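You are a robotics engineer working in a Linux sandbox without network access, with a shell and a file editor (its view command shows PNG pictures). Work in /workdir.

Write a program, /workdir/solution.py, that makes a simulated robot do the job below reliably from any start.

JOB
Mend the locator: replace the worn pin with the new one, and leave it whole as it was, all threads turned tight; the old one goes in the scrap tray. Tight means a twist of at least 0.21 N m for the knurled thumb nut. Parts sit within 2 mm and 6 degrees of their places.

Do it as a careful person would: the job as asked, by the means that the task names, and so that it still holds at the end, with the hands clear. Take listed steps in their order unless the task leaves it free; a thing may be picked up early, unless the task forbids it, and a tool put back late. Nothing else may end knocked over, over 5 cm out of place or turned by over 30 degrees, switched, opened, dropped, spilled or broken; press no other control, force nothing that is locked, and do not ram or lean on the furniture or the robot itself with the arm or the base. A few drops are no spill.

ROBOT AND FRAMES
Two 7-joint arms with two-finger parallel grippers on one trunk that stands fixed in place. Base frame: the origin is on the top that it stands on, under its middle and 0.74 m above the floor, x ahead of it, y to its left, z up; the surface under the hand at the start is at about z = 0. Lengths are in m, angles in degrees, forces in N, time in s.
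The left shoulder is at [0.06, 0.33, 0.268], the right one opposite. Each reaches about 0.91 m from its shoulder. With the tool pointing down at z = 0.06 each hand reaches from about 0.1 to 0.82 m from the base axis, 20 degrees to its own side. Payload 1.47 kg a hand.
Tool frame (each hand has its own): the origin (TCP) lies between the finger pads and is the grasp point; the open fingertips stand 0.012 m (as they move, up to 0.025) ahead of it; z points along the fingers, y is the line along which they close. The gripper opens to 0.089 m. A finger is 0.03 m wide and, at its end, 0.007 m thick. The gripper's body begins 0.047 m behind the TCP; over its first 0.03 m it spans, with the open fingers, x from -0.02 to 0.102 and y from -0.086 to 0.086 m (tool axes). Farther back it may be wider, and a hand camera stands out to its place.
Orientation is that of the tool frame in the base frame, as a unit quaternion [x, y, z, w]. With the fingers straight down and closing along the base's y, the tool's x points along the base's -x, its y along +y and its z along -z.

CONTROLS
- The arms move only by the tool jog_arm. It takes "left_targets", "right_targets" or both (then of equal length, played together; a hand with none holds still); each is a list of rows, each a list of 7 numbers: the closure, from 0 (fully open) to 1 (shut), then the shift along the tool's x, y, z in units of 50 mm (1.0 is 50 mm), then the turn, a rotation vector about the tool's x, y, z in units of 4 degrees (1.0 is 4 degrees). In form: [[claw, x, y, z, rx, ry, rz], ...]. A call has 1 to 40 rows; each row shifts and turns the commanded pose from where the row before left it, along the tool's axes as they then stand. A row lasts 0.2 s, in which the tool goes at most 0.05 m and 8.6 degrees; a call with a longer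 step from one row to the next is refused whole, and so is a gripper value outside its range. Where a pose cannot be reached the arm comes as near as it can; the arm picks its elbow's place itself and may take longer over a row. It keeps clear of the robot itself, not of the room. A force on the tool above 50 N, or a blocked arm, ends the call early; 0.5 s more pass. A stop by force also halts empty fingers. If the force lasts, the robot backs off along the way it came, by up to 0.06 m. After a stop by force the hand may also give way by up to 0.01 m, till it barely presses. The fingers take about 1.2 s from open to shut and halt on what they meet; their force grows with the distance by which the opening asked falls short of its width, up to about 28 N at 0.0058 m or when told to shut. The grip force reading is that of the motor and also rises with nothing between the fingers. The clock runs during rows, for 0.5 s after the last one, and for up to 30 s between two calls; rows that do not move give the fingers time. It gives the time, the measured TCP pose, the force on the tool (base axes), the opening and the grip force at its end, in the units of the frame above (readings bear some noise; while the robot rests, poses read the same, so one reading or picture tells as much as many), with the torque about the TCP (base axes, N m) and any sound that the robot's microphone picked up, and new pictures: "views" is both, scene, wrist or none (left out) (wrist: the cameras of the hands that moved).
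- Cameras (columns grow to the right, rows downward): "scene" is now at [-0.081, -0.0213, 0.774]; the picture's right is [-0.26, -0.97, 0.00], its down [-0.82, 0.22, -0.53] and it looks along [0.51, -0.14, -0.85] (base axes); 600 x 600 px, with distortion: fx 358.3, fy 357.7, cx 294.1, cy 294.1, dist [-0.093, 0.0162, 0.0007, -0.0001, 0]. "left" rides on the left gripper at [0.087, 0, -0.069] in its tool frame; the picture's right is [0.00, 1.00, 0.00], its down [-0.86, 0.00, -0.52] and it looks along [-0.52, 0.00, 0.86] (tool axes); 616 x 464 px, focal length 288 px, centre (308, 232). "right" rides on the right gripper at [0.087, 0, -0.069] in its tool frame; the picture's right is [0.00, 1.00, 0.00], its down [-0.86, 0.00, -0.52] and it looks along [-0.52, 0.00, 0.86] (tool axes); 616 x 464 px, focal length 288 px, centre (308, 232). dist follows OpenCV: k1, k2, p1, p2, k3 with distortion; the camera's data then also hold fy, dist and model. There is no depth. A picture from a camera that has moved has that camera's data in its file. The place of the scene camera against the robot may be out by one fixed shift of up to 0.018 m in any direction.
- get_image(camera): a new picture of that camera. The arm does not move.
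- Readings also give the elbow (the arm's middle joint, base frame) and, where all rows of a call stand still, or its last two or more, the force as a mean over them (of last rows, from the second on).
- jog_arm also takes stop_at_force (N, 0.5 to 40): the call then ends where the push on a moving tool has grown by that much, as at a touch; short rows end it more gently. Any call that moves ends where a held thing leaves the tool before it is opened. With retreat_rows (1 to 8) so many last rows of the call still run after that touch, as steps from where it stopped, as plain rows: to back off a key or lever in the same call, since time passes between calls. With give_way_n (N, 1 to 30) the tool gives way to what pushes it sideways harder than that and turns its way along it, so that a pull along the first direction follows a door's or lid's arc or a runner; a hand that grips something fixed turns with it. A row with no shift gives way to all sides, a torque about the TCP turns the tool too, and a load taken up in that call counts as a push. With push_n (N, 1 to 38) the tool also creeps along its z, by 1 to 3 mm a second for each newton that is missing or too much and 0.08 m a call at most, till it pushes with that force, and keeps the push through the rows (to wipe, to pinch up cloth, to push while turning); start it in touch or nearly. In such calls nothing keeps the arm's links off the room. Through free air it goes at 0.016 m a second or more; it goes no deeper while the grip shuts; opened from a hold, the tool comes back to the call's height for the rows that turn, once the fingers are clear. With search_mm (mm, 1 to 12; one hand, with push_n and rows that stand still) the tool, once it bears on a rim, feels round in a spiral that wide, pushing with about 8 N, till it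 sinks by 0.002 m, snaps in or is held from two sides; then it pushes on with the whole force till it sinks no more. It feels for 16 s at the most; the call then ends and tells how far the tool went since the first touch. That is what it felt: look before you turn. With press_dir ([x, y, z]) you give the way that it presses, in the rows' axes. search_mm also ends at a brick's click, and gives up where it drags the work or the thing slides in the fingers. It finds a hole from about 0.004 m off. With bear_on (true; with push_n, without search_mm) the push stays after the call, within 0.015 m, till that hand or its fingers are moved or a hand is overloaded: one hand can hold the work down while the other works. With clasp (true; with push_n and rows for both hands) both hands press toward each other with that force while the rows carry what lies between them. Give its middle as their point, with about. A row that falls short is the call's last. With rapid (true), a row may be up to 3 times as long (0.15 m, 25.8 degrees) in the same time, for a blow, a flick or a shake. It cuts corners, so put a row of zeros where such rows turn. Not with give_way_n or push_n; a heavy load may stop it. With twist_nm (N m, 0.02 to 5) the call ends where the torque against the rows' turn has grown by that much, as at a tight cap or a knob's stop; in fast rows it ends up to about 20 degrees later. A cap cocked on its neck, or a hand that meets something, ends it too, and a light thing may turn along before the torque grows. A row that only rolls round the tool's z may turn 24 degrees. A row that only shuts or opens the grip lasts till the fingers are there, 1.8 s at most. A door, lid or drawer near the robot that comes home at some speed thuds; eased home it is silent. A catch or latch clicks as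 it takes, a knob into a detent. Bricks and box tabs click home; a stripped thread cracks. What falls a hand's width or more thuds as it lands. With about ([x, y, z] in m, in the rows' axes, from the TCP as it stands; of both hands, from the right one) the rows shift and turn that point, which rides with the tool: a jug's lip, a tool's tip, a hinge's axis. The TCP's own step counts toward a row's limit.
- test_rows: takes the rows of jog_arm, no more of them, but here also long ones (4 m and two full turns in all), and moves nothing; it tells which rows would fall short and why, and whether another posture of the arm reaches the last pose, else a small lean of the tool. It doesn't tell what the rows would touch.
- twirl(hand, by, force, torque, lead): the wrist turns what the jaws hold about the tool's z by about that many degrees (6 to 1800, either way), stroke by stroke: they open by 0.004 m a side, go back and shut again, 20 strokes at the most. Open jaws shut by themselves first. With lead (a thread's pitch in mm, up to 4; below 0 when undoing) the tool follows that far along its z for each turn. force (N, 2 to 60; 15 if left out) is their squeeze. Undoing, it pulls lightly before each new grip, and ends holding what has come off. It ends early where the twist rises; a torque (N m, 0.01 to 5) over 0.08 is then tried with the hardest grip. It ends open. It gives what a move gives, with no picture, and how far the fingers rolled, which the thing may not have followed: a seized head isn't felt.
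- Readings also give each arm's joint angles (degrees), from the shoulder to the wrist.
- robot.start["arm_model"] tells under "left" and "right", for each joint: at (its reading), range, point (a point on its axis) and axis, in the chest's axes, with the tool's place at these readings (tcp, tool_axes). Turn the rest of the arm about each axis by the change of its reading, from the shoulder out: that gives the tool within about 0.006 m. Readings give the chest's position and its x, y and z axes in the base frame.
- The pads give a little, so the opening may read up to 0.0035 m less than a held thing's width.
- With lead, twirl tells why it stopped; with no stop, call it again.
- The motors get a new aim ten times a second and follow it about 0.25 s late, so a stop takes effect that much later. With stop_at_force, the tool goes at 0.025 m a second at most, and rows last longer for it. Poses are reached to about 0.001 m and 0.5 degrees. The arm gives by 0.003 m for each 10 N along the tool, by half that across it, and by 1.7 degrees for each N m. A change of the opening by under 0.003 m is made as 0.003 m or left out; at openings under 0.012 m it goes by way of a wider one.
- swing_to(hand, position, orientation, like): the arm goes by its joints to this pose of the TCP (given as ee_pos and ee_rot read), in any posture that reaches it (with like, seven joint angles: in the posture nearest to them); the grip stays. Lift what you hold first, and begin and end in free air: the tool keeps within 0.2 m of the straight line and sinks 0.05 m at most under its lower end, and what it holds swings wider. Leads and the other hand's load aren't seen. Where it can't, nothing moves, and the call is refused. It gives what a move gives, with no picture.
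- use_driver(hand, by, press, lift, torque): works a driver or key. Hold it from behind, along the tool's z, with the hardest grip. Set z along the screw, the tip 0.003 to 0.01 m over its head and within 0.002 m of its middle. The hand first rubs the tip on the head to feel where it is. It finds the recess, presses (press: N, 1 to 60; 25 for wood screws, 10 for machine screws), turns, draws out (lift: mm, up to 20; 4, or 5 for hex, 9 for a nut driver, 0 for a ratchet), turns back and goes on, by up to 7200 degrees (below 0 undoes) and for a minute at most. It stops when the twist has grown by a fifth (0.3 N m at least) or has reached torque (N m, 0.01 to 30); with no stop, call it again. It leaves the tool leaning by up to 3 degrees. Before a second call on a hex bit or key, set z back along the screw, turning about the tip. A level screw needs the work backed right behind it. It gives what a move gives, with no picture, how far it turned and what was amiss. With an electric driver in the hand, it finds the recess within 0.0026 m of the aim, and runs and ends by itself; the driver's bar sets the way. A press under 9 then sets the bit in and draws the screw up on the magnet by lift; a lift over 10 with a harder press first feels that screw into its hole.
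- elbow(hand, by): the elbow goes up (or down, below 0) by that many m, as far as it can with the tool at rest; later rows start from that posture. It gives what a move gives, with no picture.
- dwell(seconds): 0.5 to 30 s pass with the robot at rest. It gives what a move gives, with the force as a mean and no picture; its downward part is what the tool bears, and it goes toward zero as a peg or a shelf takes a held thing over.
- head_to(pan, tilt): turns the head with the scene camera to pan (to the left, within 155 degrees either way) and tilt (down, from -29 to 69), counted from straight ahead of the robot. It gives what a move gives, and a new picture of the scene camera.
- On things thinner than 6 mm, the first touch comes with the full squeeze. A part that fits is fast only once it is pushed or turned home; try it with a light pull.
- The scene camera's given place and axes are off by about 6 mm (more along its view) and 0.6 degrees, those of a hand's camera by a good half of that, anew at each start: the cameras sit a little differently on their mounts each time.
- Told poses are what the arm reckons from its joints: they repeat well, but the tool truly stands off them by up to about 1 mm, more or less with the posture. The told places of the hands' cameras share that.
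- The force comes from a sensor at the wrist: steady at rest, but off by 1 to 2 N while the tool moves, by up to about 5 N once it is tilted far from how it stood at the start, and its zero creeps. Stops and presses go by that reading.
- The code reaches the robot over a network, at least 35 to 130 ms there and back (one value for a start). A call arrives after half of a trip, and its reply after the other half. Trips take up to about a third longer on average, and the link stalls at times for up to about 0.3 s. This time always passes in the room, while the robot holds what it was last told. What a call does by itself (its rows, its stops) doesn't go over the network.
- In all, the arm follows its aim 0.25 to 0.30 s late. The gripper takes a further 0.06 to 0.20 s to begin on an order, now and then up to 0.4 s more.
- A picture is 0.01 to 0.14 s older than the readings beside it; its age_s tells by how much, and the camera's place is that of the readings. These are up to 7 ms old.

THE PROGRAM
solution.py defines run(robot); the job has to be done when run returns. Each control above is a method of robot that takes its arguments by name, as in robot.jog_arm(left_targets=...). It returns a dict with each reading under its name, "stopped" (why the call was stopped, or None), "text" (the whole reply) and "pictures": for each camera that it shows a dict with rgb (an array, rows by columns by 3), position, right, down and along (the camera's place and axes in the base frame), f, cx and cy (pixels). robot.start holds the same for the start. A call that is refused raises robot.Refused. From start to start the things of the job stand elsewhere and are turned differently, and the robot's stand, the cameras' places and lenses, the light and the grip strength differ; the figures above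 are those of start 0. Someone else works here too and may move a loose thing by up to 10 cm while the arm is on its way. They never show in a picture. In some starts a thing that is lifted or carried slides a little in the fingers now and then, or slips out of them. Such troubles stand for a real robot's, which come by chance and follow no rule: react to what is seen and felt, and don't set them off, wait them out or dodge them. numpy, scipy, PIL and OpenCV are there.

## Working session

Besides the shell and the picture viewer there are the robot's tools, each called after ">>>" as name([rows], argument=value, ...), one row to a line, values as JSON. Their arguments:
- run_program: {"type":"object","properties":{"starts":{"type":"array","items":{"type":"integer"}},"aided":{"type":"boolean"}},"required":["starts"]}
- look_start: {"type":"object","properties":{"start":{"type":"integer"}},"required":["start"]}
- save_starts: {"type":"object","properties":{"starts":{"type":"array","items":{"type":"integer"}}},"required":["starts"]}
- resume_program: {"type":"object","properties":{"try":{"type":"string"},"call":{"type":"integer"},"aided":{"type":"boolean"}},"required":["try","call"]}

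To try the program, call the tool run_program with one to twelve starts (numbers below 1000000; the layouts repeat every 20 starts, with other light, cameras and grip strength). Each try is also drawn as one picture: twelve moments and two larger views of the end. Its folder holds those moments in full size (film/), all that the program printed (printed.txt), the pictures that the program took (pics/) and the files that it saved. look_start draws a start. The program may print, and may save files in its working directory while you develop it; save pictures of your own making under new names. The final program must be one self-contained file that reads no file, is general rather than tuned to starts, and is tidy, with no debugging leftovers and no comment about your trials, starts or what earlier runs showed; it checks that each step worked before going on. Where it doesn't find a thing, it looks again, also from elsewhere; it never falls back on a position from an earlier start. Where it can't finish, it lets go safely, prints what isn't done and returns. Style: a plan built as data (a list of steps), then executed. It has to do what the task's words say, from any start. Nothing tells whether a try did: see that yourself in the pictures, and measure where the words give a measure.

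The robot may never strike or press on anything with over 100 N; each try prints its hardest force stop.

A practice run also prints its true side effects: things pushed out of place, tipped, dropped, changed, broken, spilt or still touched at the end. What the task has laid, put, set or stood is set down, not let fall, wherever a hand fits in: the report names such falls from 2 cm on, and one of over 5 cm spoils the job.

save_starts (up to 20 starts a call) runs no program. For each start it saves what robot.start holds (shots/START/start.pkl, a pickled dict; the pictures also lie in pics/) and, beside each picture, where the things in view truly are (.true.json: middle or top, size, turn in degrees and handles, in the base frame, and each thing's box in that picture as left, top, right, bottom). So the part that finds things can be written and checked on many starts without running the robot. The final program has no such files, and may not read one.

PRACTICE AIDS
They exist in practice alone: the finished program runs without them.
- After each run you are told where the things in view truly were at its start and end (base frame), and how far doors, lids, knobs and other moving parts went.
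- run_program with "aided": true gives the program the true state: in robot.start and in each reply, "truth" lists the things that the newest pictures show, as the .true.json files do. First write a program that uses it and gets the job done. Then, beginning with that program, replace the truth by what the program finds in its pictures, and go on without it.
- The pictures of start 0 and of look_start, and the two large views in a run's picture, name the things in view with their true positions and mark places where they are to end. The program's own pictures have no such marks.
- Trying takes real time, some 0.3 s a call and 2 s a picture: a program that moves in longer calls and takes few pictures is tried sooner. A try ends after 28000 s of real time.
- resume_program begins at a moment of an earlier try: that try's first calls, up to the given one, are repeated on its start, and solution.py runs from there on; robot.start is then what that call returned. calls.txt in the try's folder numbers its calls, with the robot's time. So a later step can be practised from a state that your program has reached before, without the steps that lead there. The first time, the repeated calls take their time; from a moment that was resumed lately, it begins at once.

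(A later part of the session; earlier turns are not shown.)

View /tmp/m.png

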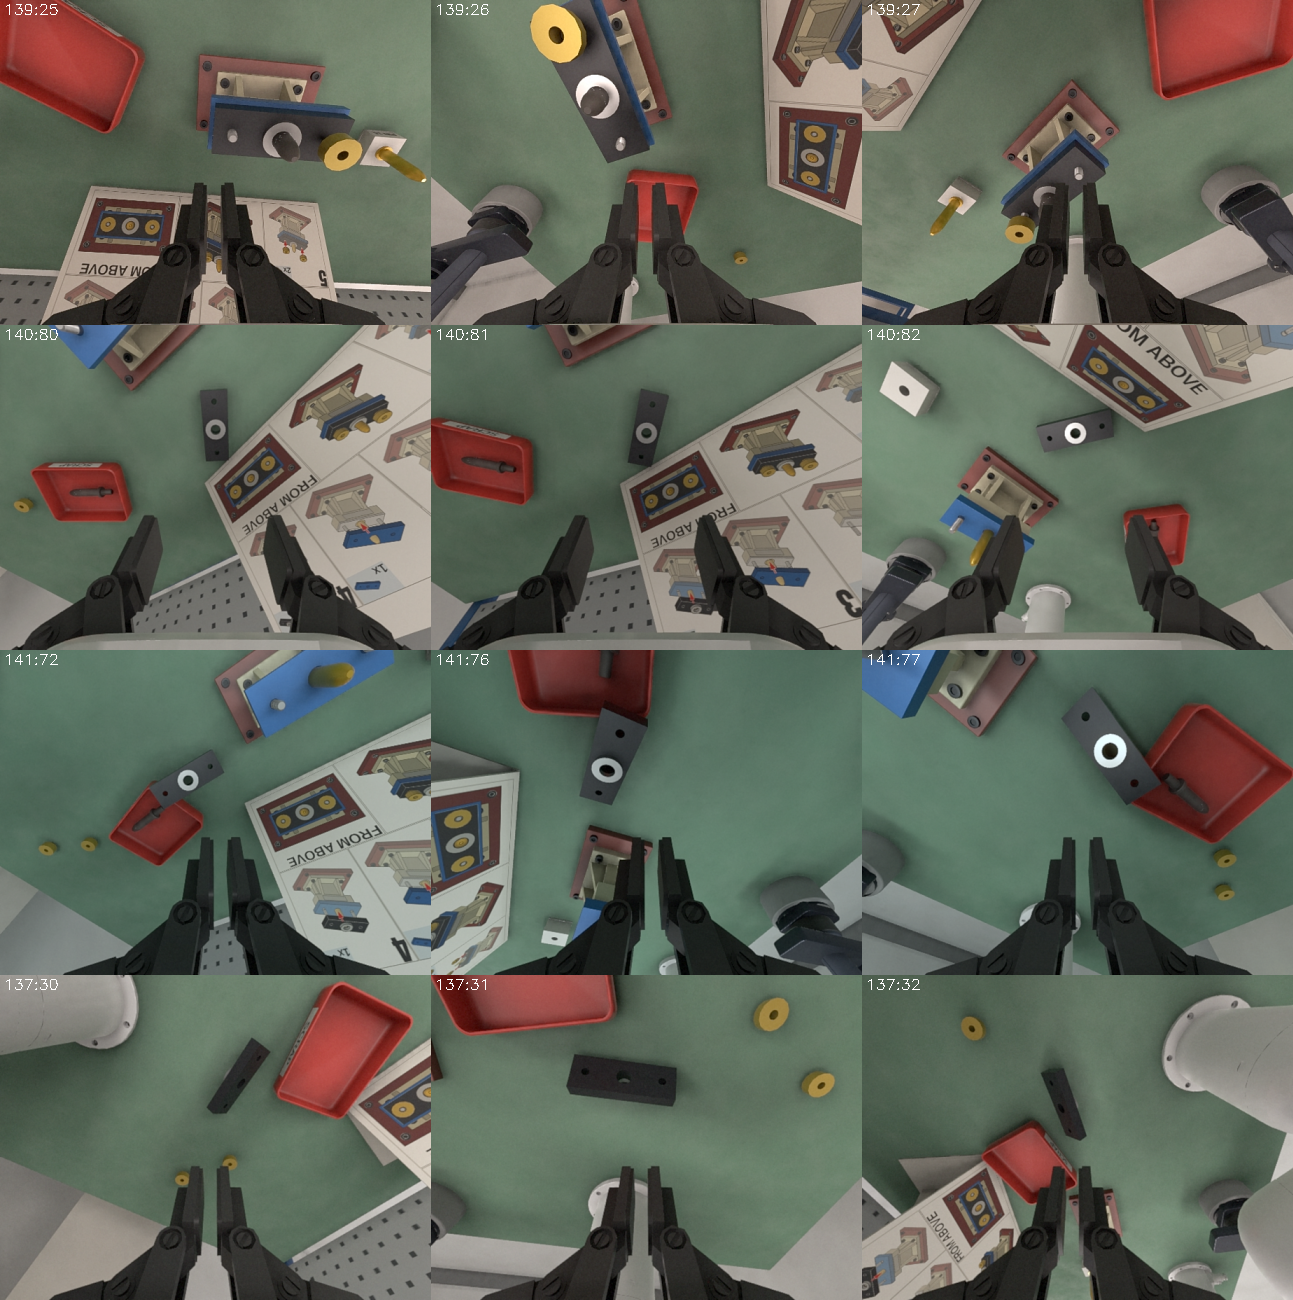

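```bash
cd /workdir/dev; wc -l p*.py; cat build.sh; cat p0_head.py p1_shapes.py
```

```text
   57 p0_head.py
   81 p1_shapes.py
  297 p1_vision.py
  190 p2_hand.py
   57 p3_chart.py
  700 p4_job.py
   49 p5_plan.py
   11 pick.py
 1442 total
#!/bin/bash
# build.sh [final]: final = without hooks
cd /workdir
if [ "$1" = final ]; then cat dev/p[0-9]_*.py > solution.py; else cat dev/p[0-9]_*.py dev/hooks.py $1 > solution.py; fi
python -c "import solution" && rm -rf __pycache__ && wc -l solution.py
"""Mend the locator: swap its worn pin for the new one and screw it together again.

Lengths are in metres, angles in degrees, forces in newtons. A hand's attitude is a roll about the
vertical and then a tilt about the line along which the fingers close (above 0: camera side up).
"""
from collections import namedtuple
from itertools import product

import cv2
import numpy as np
from scipy import ndimage
from scipy.optimize import approx_fprime, least_squares
from scipy.spatial.transform import Rotation

UP = np.array([0.0, 0.0, 1.0])


class Trouble(Exception):
    """Something did not go as it should; the step may be tried again."""


# ---------------------------------------------------------------- geometry

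Pose = namedtuple("Pose", "axes at")


def turn(axis, degrees):
    return Rotation.from_euler(axis, degrees, degrees=True).as_matrix()


def apply(pose, points):
    return np.asarray(points) @ pose.axes.T + pose.at


def compose(outer, inner):
    return Pose(outer.axes @ inner.axes, apply(outer, inner.at))


def invert(pose):
    return Pose(pose.axes.T, -pose.axes.T @ pose.at)


def heading(vector):
    return np.degrees(np.arctan2(vector[1], vector[0]))


def wrap(angle, period=360.0):
    return (angle + period / 2) % period - period / 2


def attitude(roll, tilt=0.0):
    return turn("y", 180) @ turn("z", roll) @ turn("y", tilt)


def at_height(point, z):
    return np.array([point[0], point[1], z])



# ---------------------------------------------------------------- the things of the job

# A shape is a colour and convex pieces, in a frame with its origin under the middle and x along its length.
Shape = namedtuple("Shape", "colour pieces")


def box(length, width, bottom, top):
    return np.array(list(product((-length / 2, length / 2), (-width / 2, width / 2), (bottom, top))))


def drum(*rings):
    """A round piece from rings (radius, height)."""
    around = np.linspace(0, 2 * np.pi, 24, endpoint=False)
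    return np.array([(r * np.cos(a), r * np.sin(a), z) for r, z in rings for a in around])


def placed(x, y, z, yaw=0.0):
    return Pose(turn("z", yaw), np.array([x, y, z], float))


STUD, STUD_TOP, POST_TOP, PIN_TOP = 0.042, 0.142, 0.104, 0.169
PITCH, THREAD_START = 0.00125, 0.1396
TRAY_FLOOR, HOLDER_FLOOR = 0.004, 0.008

NUT = Shape("brass", [drum((0.014, 0.006), (0.014, 0.018)), drum((0.008, 0), (0.008, 0.006))])
PLATE = Shape("blue", [box(0.124, 0.050, 0, 0.012)])
BLOCK = Shape("grey", [box(0.116, 0.042, 0, 0.016), drum((0.0155, 0.016), (0.0155, 0.022))])
PIN_PIECES = [drum((0.008, 0.025), (0.008, 0.075), (0.006, 0.084), (0.003, 0.090)),
              drum((0.011, 0.020), (0.011, 0.025)), drum((0.006, 0), (0.006, 0.020))]
NEW_PIN, WORN_PIN = Shape("brass", PIN_PIECES), Shape("dark", PIN_PIECES)
TRAY = Shape("red", [np.r_[box(0.150, 0.108, 0.03, 0.035), box(0.138, 0.120, 0.03, 0.035), box(0.138, 0.108, 0, 0)]])
TRAY_INSIDE = box(0.132, 0.102, 0, TRAY_FLOOR)
HOLDER = drum((0.032, 0), (0.032, 0.028))
FIXTURE = [box(0.150, 0.100, 0, 0.014), box(0.112, 0.070, 0, 0.030), box(0.110, 0.034, 0, POST_TOP)] + [
    drum((0.004, POST_TOP), (0.004, STUD_TOP)) + [x, 0, 0] for x in (-STUD, STUD)]
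ROBOT = [drum((0.055, 0), (0.055, 0.6)), box(0.15, 0.07, 0, 0.16)] + [
    drum((0.07, 0), (0.07, 0.36)) + [0.06, y, 0] for y in (-0.33, 0.33)]

NUT_SEATS = [placed(-STUD, 0, 0.132), placed(STUD, 0, 0.132)]
BLOCK_SEAT, PLATE_SEAT, PIN_SEAT = placed(0, 0, 0.116), placed(0, 0, POST_TOP), placed(0, 0, 0.079)
NUT_PAIR = Shape("brass", [apply(seat, NUT.pieces[0]) for seat in NUT_SEATS])


class Part:
    """A loose part: jaws `width` apart hold it at `hold` over its foot, their tips `depth` beyond that.

    It can rest at any of `leans` from upright. A sight of it counts if the share `clarity` of its outline fits.
    `pose` is where it was last seen or left. While `hand` holds it, `grip` is its pose in the tool frame.
    """

    def __init__(self, name, shape, seat, width, hold, depth, leans, clarity):
        self.name, self.shape, self.seat = name, shape, seat
        self.width, self.hold, self.depth = width, np.array([0, 0, hold]), depth
        self.leans, self.clarity = leans, clarity
        self.corners = np.concatenate(shape.pieces)
        self.is_bar, self.is_pin, self.is_nut = width > 0.04, shape.pieces is PIN_PIECES, shape is NUT
        self.pose = self.hand = self.grip = None
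        self.seated, self.lost, self.bad_grasps = shape is not NEW_PIN, False, []

    def rests(self, level):
        """The poses in which it can come to rest on a level, but for their place."""
        for lean in self.leans:
            for yaw in range(0, 360 if lean % 180 else 180 if self.is_bar else 1, 12):
                axes = turn("z", yaw) @ turn("y", lean)
                yield Pose(axes, UP * (level - (self.corners @ axes.T)[:, 2].min()))


def new_parts():
    return {part.name: part for part in (
        Part("first nut", NUT, NUT_SEATS[0], 0.028, 0.012, 0.009, (0, 47, 90, 180), 0.75),
        Part("second nut", NUT, NUT_SEATS[1], 0.028, 0.012, 0.009, (0, 47, 90, 180), 0.75),
        Part("rest block", BLOCK, BLOCK_SEAT, 0.042, 0.008, 0.0055, (0, 90, 180), 0.5),
        Part("keeper plate", PLATE, PLATE_SEAT, 0.050, 0.006, 0.004, (0, 90), 0.55),
        Part("worn pin", WORN_PIN, PIN_SEAT, 0.016, 0.064, 0.012, (0, 93.3), 0.3),
        Part("new pin", NEW_PIN, PIN_SEAT, 0.016, 0.060, 0.015, (0, 93.3), 0.35))}


def lean_of(pose):
    return np.degrees(np.arccos(np.clip(pose.axes[2, 2], -1, 1)))
```

```bash
cd /workdir/dev; cat p1_vision.py
```

```text
# ---------------------------------------------------------------- seeing

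Edges = namedtuple("Edges", "points normals found tried")
Match = namedtuple("Match", "score pose")


class Camera:
    """A hand's camera. `mount` corrects its told place: a turn and a shift in the camera's own axes."""

    def __init__(self):
        pitch = turn("y", -31.15)
        self.nominal = Pose(pitch @ turn("z", 90), np.array([0.0867, 0.0, -0.069]))
        self.mount = np.zeros(6)
        self.table = None

    @property
    def on_tool(self):
        turned = Rotation.from_rotvec(self.mount[:3], degrees=True).as_matrix()
        return compose(self.nominal, Pose(turned, self.mount[3:]))


def table_colour(rgb):
    """The mean colour of the commonest tint in a picture that shows mostly table."""
    pixels = rgb[::4, ::4].reshape(-1, 3)
    pixels = pixels[pixels[:, 1] > 0.6 * np.median(pixels[:, 1])]
    tint = np.log(pixels[:, [0, 2]] / pixels[:, [1]])
    greenest = np.argsort(tint.sum(axis=1))[:len(tint) // 3]
    near = np.linalg.norm(tint - np.median(tint[greenest], axis=0), axis=1) < 0.09
    return np.median(pixels[near], axis=0)


def coloured(shape, pose):
    """The pieces of a shape that show its colour. The block's sides mirror the table, so it is its upper face."""
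    if shape is not BLOCK:
        return shape.pieces
    return [shape.pieces[0][np.argsort(apply(pose, shape.pieces[0])[:, 2])[4:]]]


class View:
    """A picture from a hand, sorted into colours by their tint against the green table."""

    def __init__(self, camera, picture, tcp, opening):
        self.camera, self.focal = camera, picture["f"]
        self.centre = np.array([picture["cx"], picture["cy"]]) - 0.5
        axes = np.column_stack([picture["right"], picture["down"], picture["along"]])
        self.tool = Pose(Rotation.from_matrix(axes @ camera.nominal.axes.T).as_matrix(), tcp)
        self.rgb = picture["rgb"].astype(np.float32)
        smooth = cv2.GaussianBlur(self.rgb, (0, 0), 1.0) + 6
        if camera.table is None:
            camera.table = table_colour(smooth)
        red, green, blue = np.moveaxis(np.log(smooth / camera.table), -1, 0)
        red, blue = red - green, blue - green
        self.masks = {"green": (red + blue < 0.2) & (blue > -0.17) & (blue - red < 0.25) & (green > -1.2),
                      "brass": (blue < -0.22) & (red > 0.12) & (red < 0.85),
                      "blue": blue - red > 0.33,
                      "red": (red > 0.95) & (blue > -0.35)}
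        self.masks["dark"] = ~np.any(list(self.masks.values()), axis=0) & (red < 0.55) & (green < 0.05)
        self.masks["grey"] = self.masks["dark"] & (red + blue > 0.25)
        self.masks["red"] = ndimage.binary_fill_holes(self.masks["red"])
        self.hidden = self.silhouette(finger_pieces(opening), self.tool, 3)

    @property
    def eye(self):
        return compose(self.tool, self.camera.on_tool)

    def project(self, points):
        local = apply(invert(self.eye), points)
        return self.centre + self.focal * local[..., :2] / np.maximum(local[..., 2:], 0.005)

    def on_level(self, pixel, z):
        """The point at height z that is seen at this pixel; None if the ray hardly sinks."""
        eye = self.eye
        ray = eye.axes @ np.r_[(pixel - self.centre) / self.focal, 1]
        return eye.at + ray * (z - eye.at[2]) / ray[2] if ray[2] < -0.25 * np.linalg.norm(ray) else None

    def at(self, mask, pixels, outside=False):
        column, row = np.moveaxis(np.round(pixels).astype(int), -1, 0)
        inside = (row >= 0) & (row < mask.shape[0]) & (column >= 0) & (column < mask.shape[1])
        return np.where(inside, mask[row.clip(0, mask.shape[0] - 1), column.clip(0, mask.shape[1] - 1)], outside)

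    def silhouette(self, pieces, pose, margin=0):
        return draw([self.project(apply(pose, piece)) for piece in pieces], self.rgb.shape[:2], margin)

    def outline(self, shape, pose):
        """Points along the shape's outline, in its own frame, and their outward normals in the picture."""
        points, normals = [], []
        for piece in coloured(shape, pose):
            pixels = self.project(apply(pose, piece))
            hull = cv2.convexHull(pixels.astype(np.float32), returnPoints=False).ravel()
            sides = pixels[np.roll(hull, -1)] - pixels[hull]
            lengths = np.linalg.norm(sides, axis=1) + 1e-9
            stations = np.arange(1, lengths.sum(), max(2.5, lengths.sum() / 150))
            side = np.searchsorted(lengths.cumsum(), stations)
            share = (1 - (lengths.cumsum()[side] - stations) / lengths[side])[:, None]
            points.append(piece[hull[side]] * (1 - share) + piece[np.roll(hull, -1)[side]] * share)
            normals.append(sides[side, ::-1] * [1, -1] / lengths[side, None])
        points, normals = np.concatenate(points), np.concatenate(normals)
        outer = ~self.at(self.silhouette(coloured(shape, pose), pose), self.project(apply(pose, points)) + 2 * normals)
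        return points[outer], normals[outer]

    def edges(self, shape, pose, covers, reach):
        """For each visible point of the outline, the nearest place where the shape's colour ends."""
        hidden = self.hidden
        for other, its_pose in covers:
            hidden = hidden | self.silhouette(other.pieces, its_pose, 2)
        points, normals = self.outline(shape, pose)
        pixels = self.project(apply(pose, points))
        seen = ~self.at(hidden, pixels, True) & ~self.at(hidden, pixels + 2 * normals, True)
        points, normals, pixels = points[seen], normals[seen], pixels[seen]
        steps = np.arange(-reach - 2, reach + 2.1)
        across = pixels[:, None] + steps[:, None] * normals[:, None]
        own, clear = self.at(self.masks[shape.colour], across), ~self.at(hidden, across, True)
        ends = own[:, :-3] & own[:, 1:-2] & ~own[:, 2:-1] & ~own[:, 3:] & clear[:, 2:-1]
        offsets = np.where(ends, steps[1:-2] + 0.5, np.inf)
        offset = offsets[np.arange(len(offsets)), np.abs(offsets).argmin(axis=1)]
        met = np.isfinite(offset)
        points, normals, found = points[met], normals[met], pixels[met] + offset[met, None] * normals[met]
        for _ in range(2):
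            across = found[:, None] + np.linspace(-2.5, 2.5, 11)[:, None] * normals[:, None]
            profile = np.stack([ndimage.map_coordinates(self.rgb[..., k], across.T[::-1], order=1, mode="nearest").T
                                for k in range(3)], axis=-1)
            inner, outer = profile[:, :2].mean(axis=1), profile[:, -2:].mean(axis=1)
            contrast = np.sum((inner - outer) ** 2, axis=1, keepdims=True) + 1e-6
            share = np.einsum("nkc,nc->nk", profile - outer[:, None], inner - outer) / contrast
            found = found + np.clip(5.5 * (share.mean(axis=1) - 0.5), -1, 1)[:, None] * normals
        return Edges(points, normals, found, int(seen.sum()))

    def share_of(self, colour, shape, pose):
        """The share of this colour where the shape would be seen."""
        body = self.silhouette(coloured(shape, pose), pose) & ~self.hidden
        return self.masks[colour][body].sum() / max(body.sum(), 1)

    def overlap(self, shape, pose):
        """From 0 to 1: how well the shape's colour fills the shape there, and no more than that."""
        pieces = coloured(shape, pose)
        rim = self.silhouette(pieces, pose, 6) & ~self.silhouette(pieces, pose) & ~self.hidden
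        spill = self.masks[shape.colour][rim].sum() / max(rim.sum(), 1)
        return self.share_of(shape.colour, shape, pose) * (1 - spill / 2)

    def spot(self, shape, rests):
        """Rough matches of the shape to the patches of its colour, best first. A rest is a pose whose place is open."""
        own = self.masks[shape.colour] & ~self.hidden
        own = cv2.morphologyEx(own.astype(np.uint8), cv2.MORPH_OPEN, np.ones((3, 3), np.uint8))
        count, _, stats, middles = cv2.connectedComponentsWithStats(own)
        pad, corners, matches = 250, np.concatenate(shape.pieces), []
        votes = np.pad(np.where(self.hidden, 0, own * 2.0 - 1), pad).astype(np.float32)
        for k, rest in product(np.argsort(-stats[1:, 4])[:25] + 1, rests):
            middle = apply(rest, corners).mean(axis=0)
            point = self.on_level(middles[k], middle[2])
            if point is None:
                continue
            pose = Pose(rest.axes, rest.at + point - middle)
            hulls = [self.project(apply(pose, piece)) for piece in coloured(shape, pose)]
            origin = np.floor(np.concatenate(hulls).min(axis=0)).astype(int) - 6
            size = np.ceil(np.concatenate(hulls).max(axis=0)).astype(int) + 6 - origin
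            slack = int(max(size.max() * 0.4, stats[k, 2:4].max() * 0.5))
            low, high = np.maximum(origin + pad - slack, 0), origin + pad + size + slack
            window = votes[low[1]:high[1], low[0]:high[0]]
            if size.max() > 450 or window.shape[0] < size[1] or window.shape[1] < size[0]:
                continue
            body = draw([hull - origin for hull in hulls], size[::-1])
            if not 0.15 * body.sum() < stats[k, 4] < 8 * body.sum():
                continue
            rim = draw([hull - origin for hull in hulls], size[::-1], 5) & ~draw([h - origin for h in hulls], size[::-1], 1)
            pattern = (body / body.sum() - 0.6 * rim / rim.sum()).astype(np.float32) / 1.6
            _, score, _, best = cv2.minMaxLoc(cv2.matchTemplate(window, pattern, cv2.TM_CCORR))
            moved = self.on_level(middles[k] + low + best - pad - origin, middle[2])
            if moved is not None:
                matches.append(Match(score, Pose(rest.axes, rest.at + moved - middle)))
        return sorted(matches, key=lambda match: -match.score)


def draw(hulls, size, margin=0):
    mask = np.zeros(tuple(size), np.uint8)
    for pixels in hulls:
        cv2.fillConvexPoly(mask, cv2.convexHull((np.clip(pixels, -4000, 4000) * 16).astype(np.int32)), 1, shift=4)
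    return cv2.dilate(mask, cv2.getStructuringElement(cv2.MORPH_ELLIPSE, (2 * margin + 1,) * 2)) > 0


def fit(scene, spread, reaches=(10, 5, 3, 2)):
    """Fits parameters, expected at 0 +- spread, so that outlines meet the edges in the pictures.

    scene(parameters) lists (view, shape, pose, covers). Gives the parameters and the share of outline that fits.
    """
    spread = np.array(spread, float)

    def misses(scaled, edges):
        return [np.sum(edge.normals * (view.project(apply(pose, edge.points)) - edge.found), axis=1)
                for (view, _, pose, _), edge in zip(scene(scaled * spread), edges)]

    scaled = np.zeros(len(spread))
    for reach in reaches:
        edges = [view.edges(*seen, reach) for view, *seen in scene(scaled * spread)]
        weights = np.concatenate([np.full(len(edge.found), np.sqrt(20 / max(edge.tried, 60))) for edge in edges])

        def cost(trial):
            miss = np.concatenate(misses(trial, edges))
            return np.r_[trial, weights * miss / np.sqrt(1 + (3 * miss / reach) ** 2) ** 0.75]

        scaled = least_squares(cost, scaled, max_nfev=15, jac=lambda trial: approx_fprime(trial, cost, 1e-4)).x
    fitting = np.abs(np.concatenate(misses(scaled, edges))) < 1.2
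    return scaled * spread, fitting.sum() / max(sum(edge.tried for edge in edges), 20)


def nudged(pose, change, pivot=(0, 0, 0)):
    """The pose shifted by change[:3] and turned by change[3:] about a point of its own, in the outer axes."""
    axes = Rotation.from_rotvec(change[3:], degrees=True).as_matrix() @ pose.axes
    return Pose(axes, apply(pose, pivot) + change[:3] - axes @ pivot)


def assembled(view, locator):
    """The scene of the whole locator, for fit."""
    pin, block = (WORN_PIN, compose(locator, PIN_SEAT)), (BLOCK, compose(locator, BLOCK_SEAT))
    nuts = [(NUT, compose(locator, seat)) for seat in NUT_SEATS]
    return [(view, *nut, [pin]) for nut in nuts] + [(view, PLATE, compose(locator, PLATE_SEAT), [pin, block] + nuts)]


def calibrate(views, rough):
    """Fits the locator's pose and the camera's mount together to one hand's views of it."""
    def scene(change):
        views[0].camera.mount = change[3:]
        return [seen for view in views for seen in assembled(view, slid(rough, change))]

    change, share = fit(scene, [0.01, 0.01, 3] + [0.5] * 3 + [0.003] * 3, (24, 12, 6, 3, 2))
    scene(change)
    return Match(share, slid(rough, change))


def slid(pose, change):
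    """The pose shifted by change[:2] on its level and turned by change[2] about the vertical."""
    return Pose(turn("z", change[2]) @ pose.axes, pose.at + [change[0], change[1], 0])


def laid(part, pose, level):
    """The pose in which a part comes to rest on a level when it is let go in this one."""
    lean = lean_of(pose)
    wanted = min({*part.leans, 180}, key=lambda rest: abs(rest - lean))
    about = np.cross(UP, pose.axes[:, 2]) + [1e-9, 0, 0]
    pose = nudged(pose, np.r_[0, 0, 0, about / np.linalg.norm(about) * (wanted - lean)], part.hold)
    return Pose(pose.axes, pose.at + UP * (level - apply(pose, part.corners)[:, 2].min()))


def held_pose(view, part, fresh=False):
    """Where a held part lies in the tool frame, and the share of its outline that bears this out.

    A part that has just been gripped is still at its height, but may have been pushed aside. Later it slides down.
    """
    down = -view.tool.axes[2] * [1, 0, 1]
    aside = np.cross(down, [0, 1, 0])
    slides = [nudged(part.grip, np.r_[down * slide, 0, 0, 0]) for slide in np.arange(-0.004, 0.03, 0.002)]
    start = part.grip if fresh else max(slides, key=lambda grip: view.overlap(part.shape, compose(view.tool, grip)))

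    def moved(change):
        return nudged(start, np.r_[down * change[0] + aside * change[1], 0, change[2], 0], part.hold)

    spread = [0.004, 0.001, 1.5] if part.is_bar else [0.0002, 0.001, 0.3] if fresh else [0.004, 0.0002, 0.5]
    change, share = fit(lambda change: [(view, part.shape, compose(view.tool, moved(change)), [])], spread)
    return moved(change), share


def seated_rise(view, part, seat, others):
    """How far a part stands over its seat, and the share of its outline that bears this out."""
    shape = Shape(part.shape.colour, PIN_PIECES[:1]) if part.is_pin else part.shape
    covers = [(other, pose) for other, pose in others if pose.at[2] > seat.at[2] or other.pieces is PIN_PIECES]
    change, share = fit(lambda change: [(view, shape, nudged(seat, [*change, 0, 0, 0]), covers)],
                        [0.0004, 0.0004, 0.005], (8, 4, 2))
    return change[2], share


def fitted(views, part, rough, spread):
    """The pose near a rough one that best explains several views; spread is for x, y, z and the turns about them."""
    middle = part.corners.mean(axis=0)
    change, share = fit(lambda change: [(view, part.shape, nudged(rough, change, middle), []) for view in views],
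                        spread, (12, 6, 3, 2))
    pose = nudged(rough, change, middle)
    return Match(share * (np.mean([view.overlap(part.shape, pose) for view in views]) > 0.6), pose)


def measure(views, part, point, levels):
    """The best match of a part near a point to several views: at rest on one of the levels, or else propped up."""
    matches = [Match(0, None)]
    for level in levels:
        roughs = {}
        for view in views:
            for match in view.spot(part.shape, list(part.rests(level))):
                lean = round(lean_of(match.pose))
                near = np.linalg.norm((apply(match.pose, part.corners).mean(axis=0) - point)[:2]) < 0.06
                if near and match.score > roughs.get(lean, Match(0.35, None)).score:
                    roughs[lean] = match
        for _, rough in roughs.values():
            matches.append(fitted(views, part, rough, [0.005, 0.005, 1e-7, 1e-4, 1e-4, 8]))
            if matches[-1].score < 0.85:
                share, pose = fitted(views, part, rough, [0.005, 0.005, 0.005, 6, 6, 8])
                matches.append(Match(share - 0.1, pose))
    return max(matches, key=lambda match: match.score)
```

```bash
cd /workdir/dev; cat p2_hand.py p3_chart.py p5_plan.py
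```

```text
# ---------------------------------------------------------------- hands

FULL_OPENING = 0.0888
Stance = namedtuple("Stance", "at roll tilt")


def pose_of(stance):
    return Pose(attitude(stance.roll, stance.tilt), np.asarray(stance.at, float))


def raised(stance, by):
    return stance._replace(at=stance.at + by * UP)


def fingertip(opening):
    """How far the fingertips stand ahead of the TCP."""
    return np.interp(opening, [0.0, 0.022, 0.036, 0.049, 0.062, 0.089],
                     [0.0246, 0.0254, 0.0246, 0.0232, 0.0208, 0.0122])


def finger_pieces(opening):
    """The two fingers and their links, as pieces of eight corners in the tool frame."""
    tip, inner = fingertip(opening), opening / 2
    blade = [(x, inner + y, tip + z) for x in (-0.015, 0.015)
             for y, z in ((0, 0), (0.007, 0), (0, -0.05), (0.012, -0.05))]
    link = [(x, y, z) for x in (-0.02, 0.02) for y, z in
            ((inner + 0.002, tip - 0.045), (inner + 0.028, tip - 0.045), (0.02, -0.07), (inner + 0.04, -0.07))]
    return [np.array(piece) * [1, side, 1] for piece in (blade, link) for side in (1, -1)]


def filled(piece, spacing):
    """Points all through a piece of eight corners."""
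    points = piece.reshape(2, 2, 2, 3)
    for axis in range(3):
        first, last = np.split(points, 2, axis)
        shares = np.linspace(0, 1, 2 + int(np.linalg.norm(last - first, axis=-1).max() / spacing))
        points = np.concatenate([first + share * (last - first) for share in shares], axis)
    return points.reshape(-1, 3)


GRIPPER_BODY = np.concatenate([filled(piece, 0.012) for piece in (
    box(0.054, 0.186, -0.09, -0.045), box(0.09, 0.08, -0.12, -0.043) + [0.063, 0, 0], box(0.1, 0.12, -0.25, -0.078))])


def gripper_cloud(*openings):
    fingers = [filled(piece, 0.006) for opening in openings for piece in finger_pieces(opening)]
    return np.concatenate(fingers + [GRIPPER_BODY])


class Hand:
    """One arm with its gripper and camera. `aim` is the pose that the arm was last told to hold."""

    def __init__(self, robot, name):
        self.robot, self.name, self.reply = robot, name, robot.start
        self.side = 1 if name == "right" else -1
        self.shoulder = np.array(robot.start["arm_model"][name]["point"][0][:2])
        self.camera, self.locator, self.part, self.parked = Camera(), None, None, False
        self.closure = max(0.0, 1 - self.opening / FULL_OPENING)
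        self.roll = self.roll_at(self.pose.at, self.reading("joint angles")[6])
        self.adopt_pose()

    def reading(self, what):
        return np.array(self.reply[f"{self.name}_{what}"])

    @property
    def pose(self):
        return Pose(Rotation.from_quat(self.reading("ee_rot")).as_matrix(), self.reading("ee_pos"))

    @property
    def stance(self):
        return Stance(self.aim.at, self.roll, self.tilt)

    @property
    def opening(self):
        return float(self.reading("grip_width"))

    def adopt_pose(self):
        self.aim = self.pose
        self.roll += wrap(90 - heading(self.aim.axes[:, 1]) - self.roll)
        self.tilt = np.degrees(np.arctan2(self.aim.axes[2, 0], -self.aim.axes[2, 2]))

    def reach(self, point):
        return np.linalg.norm(np.asarray(point)[..., :2] - self.shoulder, axis=-1)

    def roll_at(self, point, wrist):
        """The roll at which the last joint reads about `wrist` with the tool over this point."""
        return self.side * (wrist + 180) - heading(point[:2] - self.shoulder)

    def rolls_like(self, roll, point, period):
        """The rolls that equal this one within the period and that the wrist can take, easiest first."""
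        middle, easy = self.roll_at(point, 0), self.roll_at(point, -70)
        rolls = np.arange(middle - 155 + (roll - middle + 155) % period, middle + 155, period)
        return sorted(rolls, key=lambda candidate: abs(candidate - easy))

    def rows(self, stances, step, swing):
        """Rows from the aim through the stances, each of at most `step` and `swing`."""
        rows, last, start = [], self.aim, np.hstack(self.stance)
        for end in map(np.hstack, stances):
            span = end - start
            count = int(np.ceil(max(np.linalg.norm(span[:3]) / step, np.linalg.norm(span[3:]) / swing, 0.5)))
            for state in np.linspace(start, end, count + 1)[1:]:
                pose = Pose(attitude(*state[3:]), state[:3])
                change = compose(invert(last), pose)
                twist = Rotation.from_matrix(change.axes).as_rotvec(degrees=True)
                rows.append([float(v) for v in (self.closure, *change.at / 0.05, *twist / 4)])
                last = pose
            start = end
        return rows

    def can_follow(self, stances):
        try:
            reply = self.robot.test_rows(**{f"{self.name}_targets": self.rows(stances, 0.15, 45)})
        except self.robot.Refused:
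            return False
        return "every row is in reach" in reply["text"]

    def jog(self, rows, **options):
        """Plays rows; tells why they were stopped, if they were."""
        for k in range(0, len(rows), 40):
            self.reply = self.robot.jog_arm(**{f"{self.name}_targets": rows[k:k + 40]}, **options)
            if self.reply["stopped"]:
                self.adopt_pose()
                if "left the tool" in self.reply["stopped"]:
                    raise Trouble(f"the {self.name} hand lost what it held")
                return self.reply["stopped"]
        return None

    def follow(self, stances, step, **options):
        stopped = self.jog(self.rows(stances, step, 7.5), **options)
        if not stopped:
            self.aim, self.roll, self.tilt = pose_of(stances[-1]), stances[-1].roll, stances[-1].tilt
        return stopped

    def glide(self, *stances, step=0.036):
        """A move through free air."""
        stopped = self.follow(stances, step)
        if stopped:
            raise Trouble(f"the {self.name} arm was stopped ({stopped})")
        if np.linalg.norm(self.pose.at - self.aim.at) > 0.012:
            self.adopt_pose()
            raise Trouble(f"the {self.name} arm fell short of its aim")

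    def settle(self, stance, within=0.0005):
        """Comes down to a stance in small steps, correcting on the way what the arm's friction leaves over."""
        rise = float(np.clip(self.aim.at[2] - stance.at[2], 0, 0.006))
        for _ in range(5):
            self.glide(raised(stance, rise), step=0.02)
            lean = Rotation.from_matrix(self.aim.axes.T @ self.pose.axes).as_rotvec(degrees=True)
            miss = self.pose.at - self.aim.at
            good = np.abs(miss).max() <= within and np.abs(lean).max() <= 800 * within
            if good and rise == 0:
                break
            if not good:
                self.aim = compose(self.aim, Pose(Rotation.from_rotvec(0.7 * lean, degrees=True).as_matrix(),
                                                  0.7 * miss @ self.aim.axes))
            rise = 0 if good else max(rise - 0.003, 0)
        else:
            self.glide(stance)

    def feel(self, rise, force, step=0.004):
        """Moves slowly straight up or down; True if it met something on the way."""
        return bool(self.follow([raised(self.stance, rise)], step, stop_at_force=force))

    def grope(self):
        """Pushes lightly down, feeling round in a spiral, until the held thing has found its way and bears again."""
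        down = [float(v) for v in -self.aim.axes[2]]
        self.jog([[self.closure, 0, 0, 0, 0, 0, 0]] * 2, push_n=4, search_mm=4, press_dir=down)
        self.adopt_pose()

    def twist(self, degrees, sink=0.0, **options):
        """Rolls about the tool's own axis while sinking along it; tells why it was stopped, if it was."""
        count = max(1, int(np.ceil(abs(degrees) / 22)))
        row = [float(v) for v in (self.closure, 0, 0, sink / count / 0.05, 0, 0, degrees / count / 4)]
        roll, self.roll = self.roll, self.roll + degrees / 2
        stopped = self.jog([row] * count, **options)
        if not stopped:
            self.aim, self.roll = compose(self.aim, placed(0, 0, sink, degrees)), roll + degrees
        return stopped

    def open_to(self, opening):
        closure = float(np.clip(1 - opening / FULL_OPENING, 0, 1))
        if closure != self.closure:
            self.closure = closure
            self.jog([[closure, 0, 0, 0, 0, 0, 0]])

    def look(self):
        picture = self.robot.get_image(camera=self.name)["pictures"][self.name]
        return View(self.camera, picture, self.pose.at, self.opening)


# ---------------------------------------------------------------- the chart of the bench

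class Chart:
    """Heights over the bench. Space counts as free where a picture has shown the table through it."""

    CORNER, CELL, SIZE = np.array([-0.15, -0.75]), 0.005, (200, 300)
    LEVELS = np.arange(0, 0.27, 0.02)

    def __init__(self):
        self.cells = self.CORNER + (np.moveaxis(np.indices(self.SIZE), 0, -1) + 0.5) * self.CELL
        coarse = self.cells[::2, ::2] + self.CELL / 2
        self.voxels = np.stack([np.dstack([coarse, np.full(coarse.shape[:2], z)]) for z in self.LEVELS])
        self.clear()

    def clear(self):
        self.unseen = np.ones(self.voxels.shape[:3], bool)

    def carve(self, view):
        table = cv2.morphologyEx(view.masks["green"].astype(np.uint8), cv2.MORPH_CLOSE, np.ones((3, 3), np.uint8))
        table = cv2.erode(table, cv2.getStructuringElement(cv2.MORPH_ELLIPSE, (13, 13))) > 0
        self.unseen[self.unseen] = ~view.at(table, view.project(self.voxels[self.unseen]))

    def beside_table(self):
        """The cells behind the table's near edge and beyond its sides."""
        beside = np.zeros(self.SIZE, bool)
        rows, columns = np.nonzero(~self.unseen[0])
        if len(rows):
            beside[:2 * rows.min() + 4] = beside[:, :2 * columns.min() + 6] = beside[:, 2 * columns.max() - 4:] = True
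        return beside

    def is_on_table(self, point):
        """Whether the table has been seen on all sides of a point."""
        offsets = (self.voxels[0][~self.unseen[0]] - point)[:, :2]
        offsets = offsets[np.linalg.norm(offsets, axis=1) < 0.15]
        return len(offsets) > 0 and offsets.min(axis=0).max() < 0.01 and offsets.max(axis=0).min() > -0.01

    def carved_heights(self):
        """How high unseen space reaches. Only what could stand on the table counts; beside it is a low ledge."""
        heights, solid = np.where(self.unseen[0], 0.02, 0.0), self.unseen[0] & ~self.beside_table()[::2, ::2]
        for z, unseen in zip(self.LEVELS, self.unseen):
            solid = unseen & ndimage.binary_dilation(solid)
            heights[solid] = z + 0.02
        return np.kron(heights, np.ones((2, 2)))

    def footprint(self, points, margin=0.0):
        return draw([(points[:, 1::-1] - self.CORNER[::-1]) / self.CELL - 0.5], self.SIZE, round(margin / self.CELL))

    def lookup(self, heights, points):
        index = np.clip(((points[..., :2] - self.CORNER) / self.CELL).astype(int), 0, np.array(self.SIZE) - 1)
        return heights[index[..., 0], index[..., 1]]

    def headroom(self, heights, cloud, stance):
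        """The least height of the tool's points over what is under them."""
        points = apply(pose_of(stance), cloud)
        return np.min(points[:, 2] - self.lookup(heights, points))


# ---------------------------------------------------------------- the plan

Step = namedtuple("Step", "aim skill arguments")

PLAN = [
    Step("find the locator, the new pin and the scrap tray", Job.survey, ()),
    Step("take off the first nut", Job.take_off, ("first nut",)),
    Step("take off the second nut", Job.take_off, ("second nut",)),
    Step("take off the rest block", Job.take_off, ("rest block",)),
    Step("take off the keeper plate", Job.take_off, ("keeper plate",)),
    Step("lay the worn pin in the scrap tray", Job.scrap, ("worn pin",)),
    Step("fit the new pin", Job.put_on, ("new pin",)),
    Step("fit the keeper plate", Job.put_on, ("keeper plate",)),
    Step("fit the rest block", Job.put_on, ("rest block",)),
    Step("screw on the first nut", Job.screw_on, ("first nut",)),
    Step("screw on the second nut", Job.screw_on, ("second nut",)),
    Step("make sure that the first nut is still tight", Job.screw_on, ("first nut",)),
    Step("make sure that the worn pin still lies in the tray", Job.scrap, ("worn pin",)),
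    Step("take the hands clear", Job.withdraw, ()),
]
GIVE_UP = Step("let go safely", Job.give_up, ())
ATTEMPTS = 8


def carry_out(job, step):
    """Does a step, trying again after trouble, now and then with a fresh grasp; False if it could not be done."""
    for attempt in range(ATTEMPTS):
        try:
            if attempt:
                job.recover()
            if attempt % 3 == 2:
                job.empty_hands()
            step.skill(job, *step.arguments)
            return True
        except (Trouble, job.robot.Refused) as trouble:
            print(f"{step.aim}: {trouble}")
    return False


def run(robot):
    job = Job(robot)
    for number, step in enumerate(PLAN):
        if not carry_out(job, step):
            carry_out(job, GIVE_UP)
            print("Not done: " + "; ".join(left.aim for left in PLAN[number:]))
            return
    print("The locator is mended.")
```

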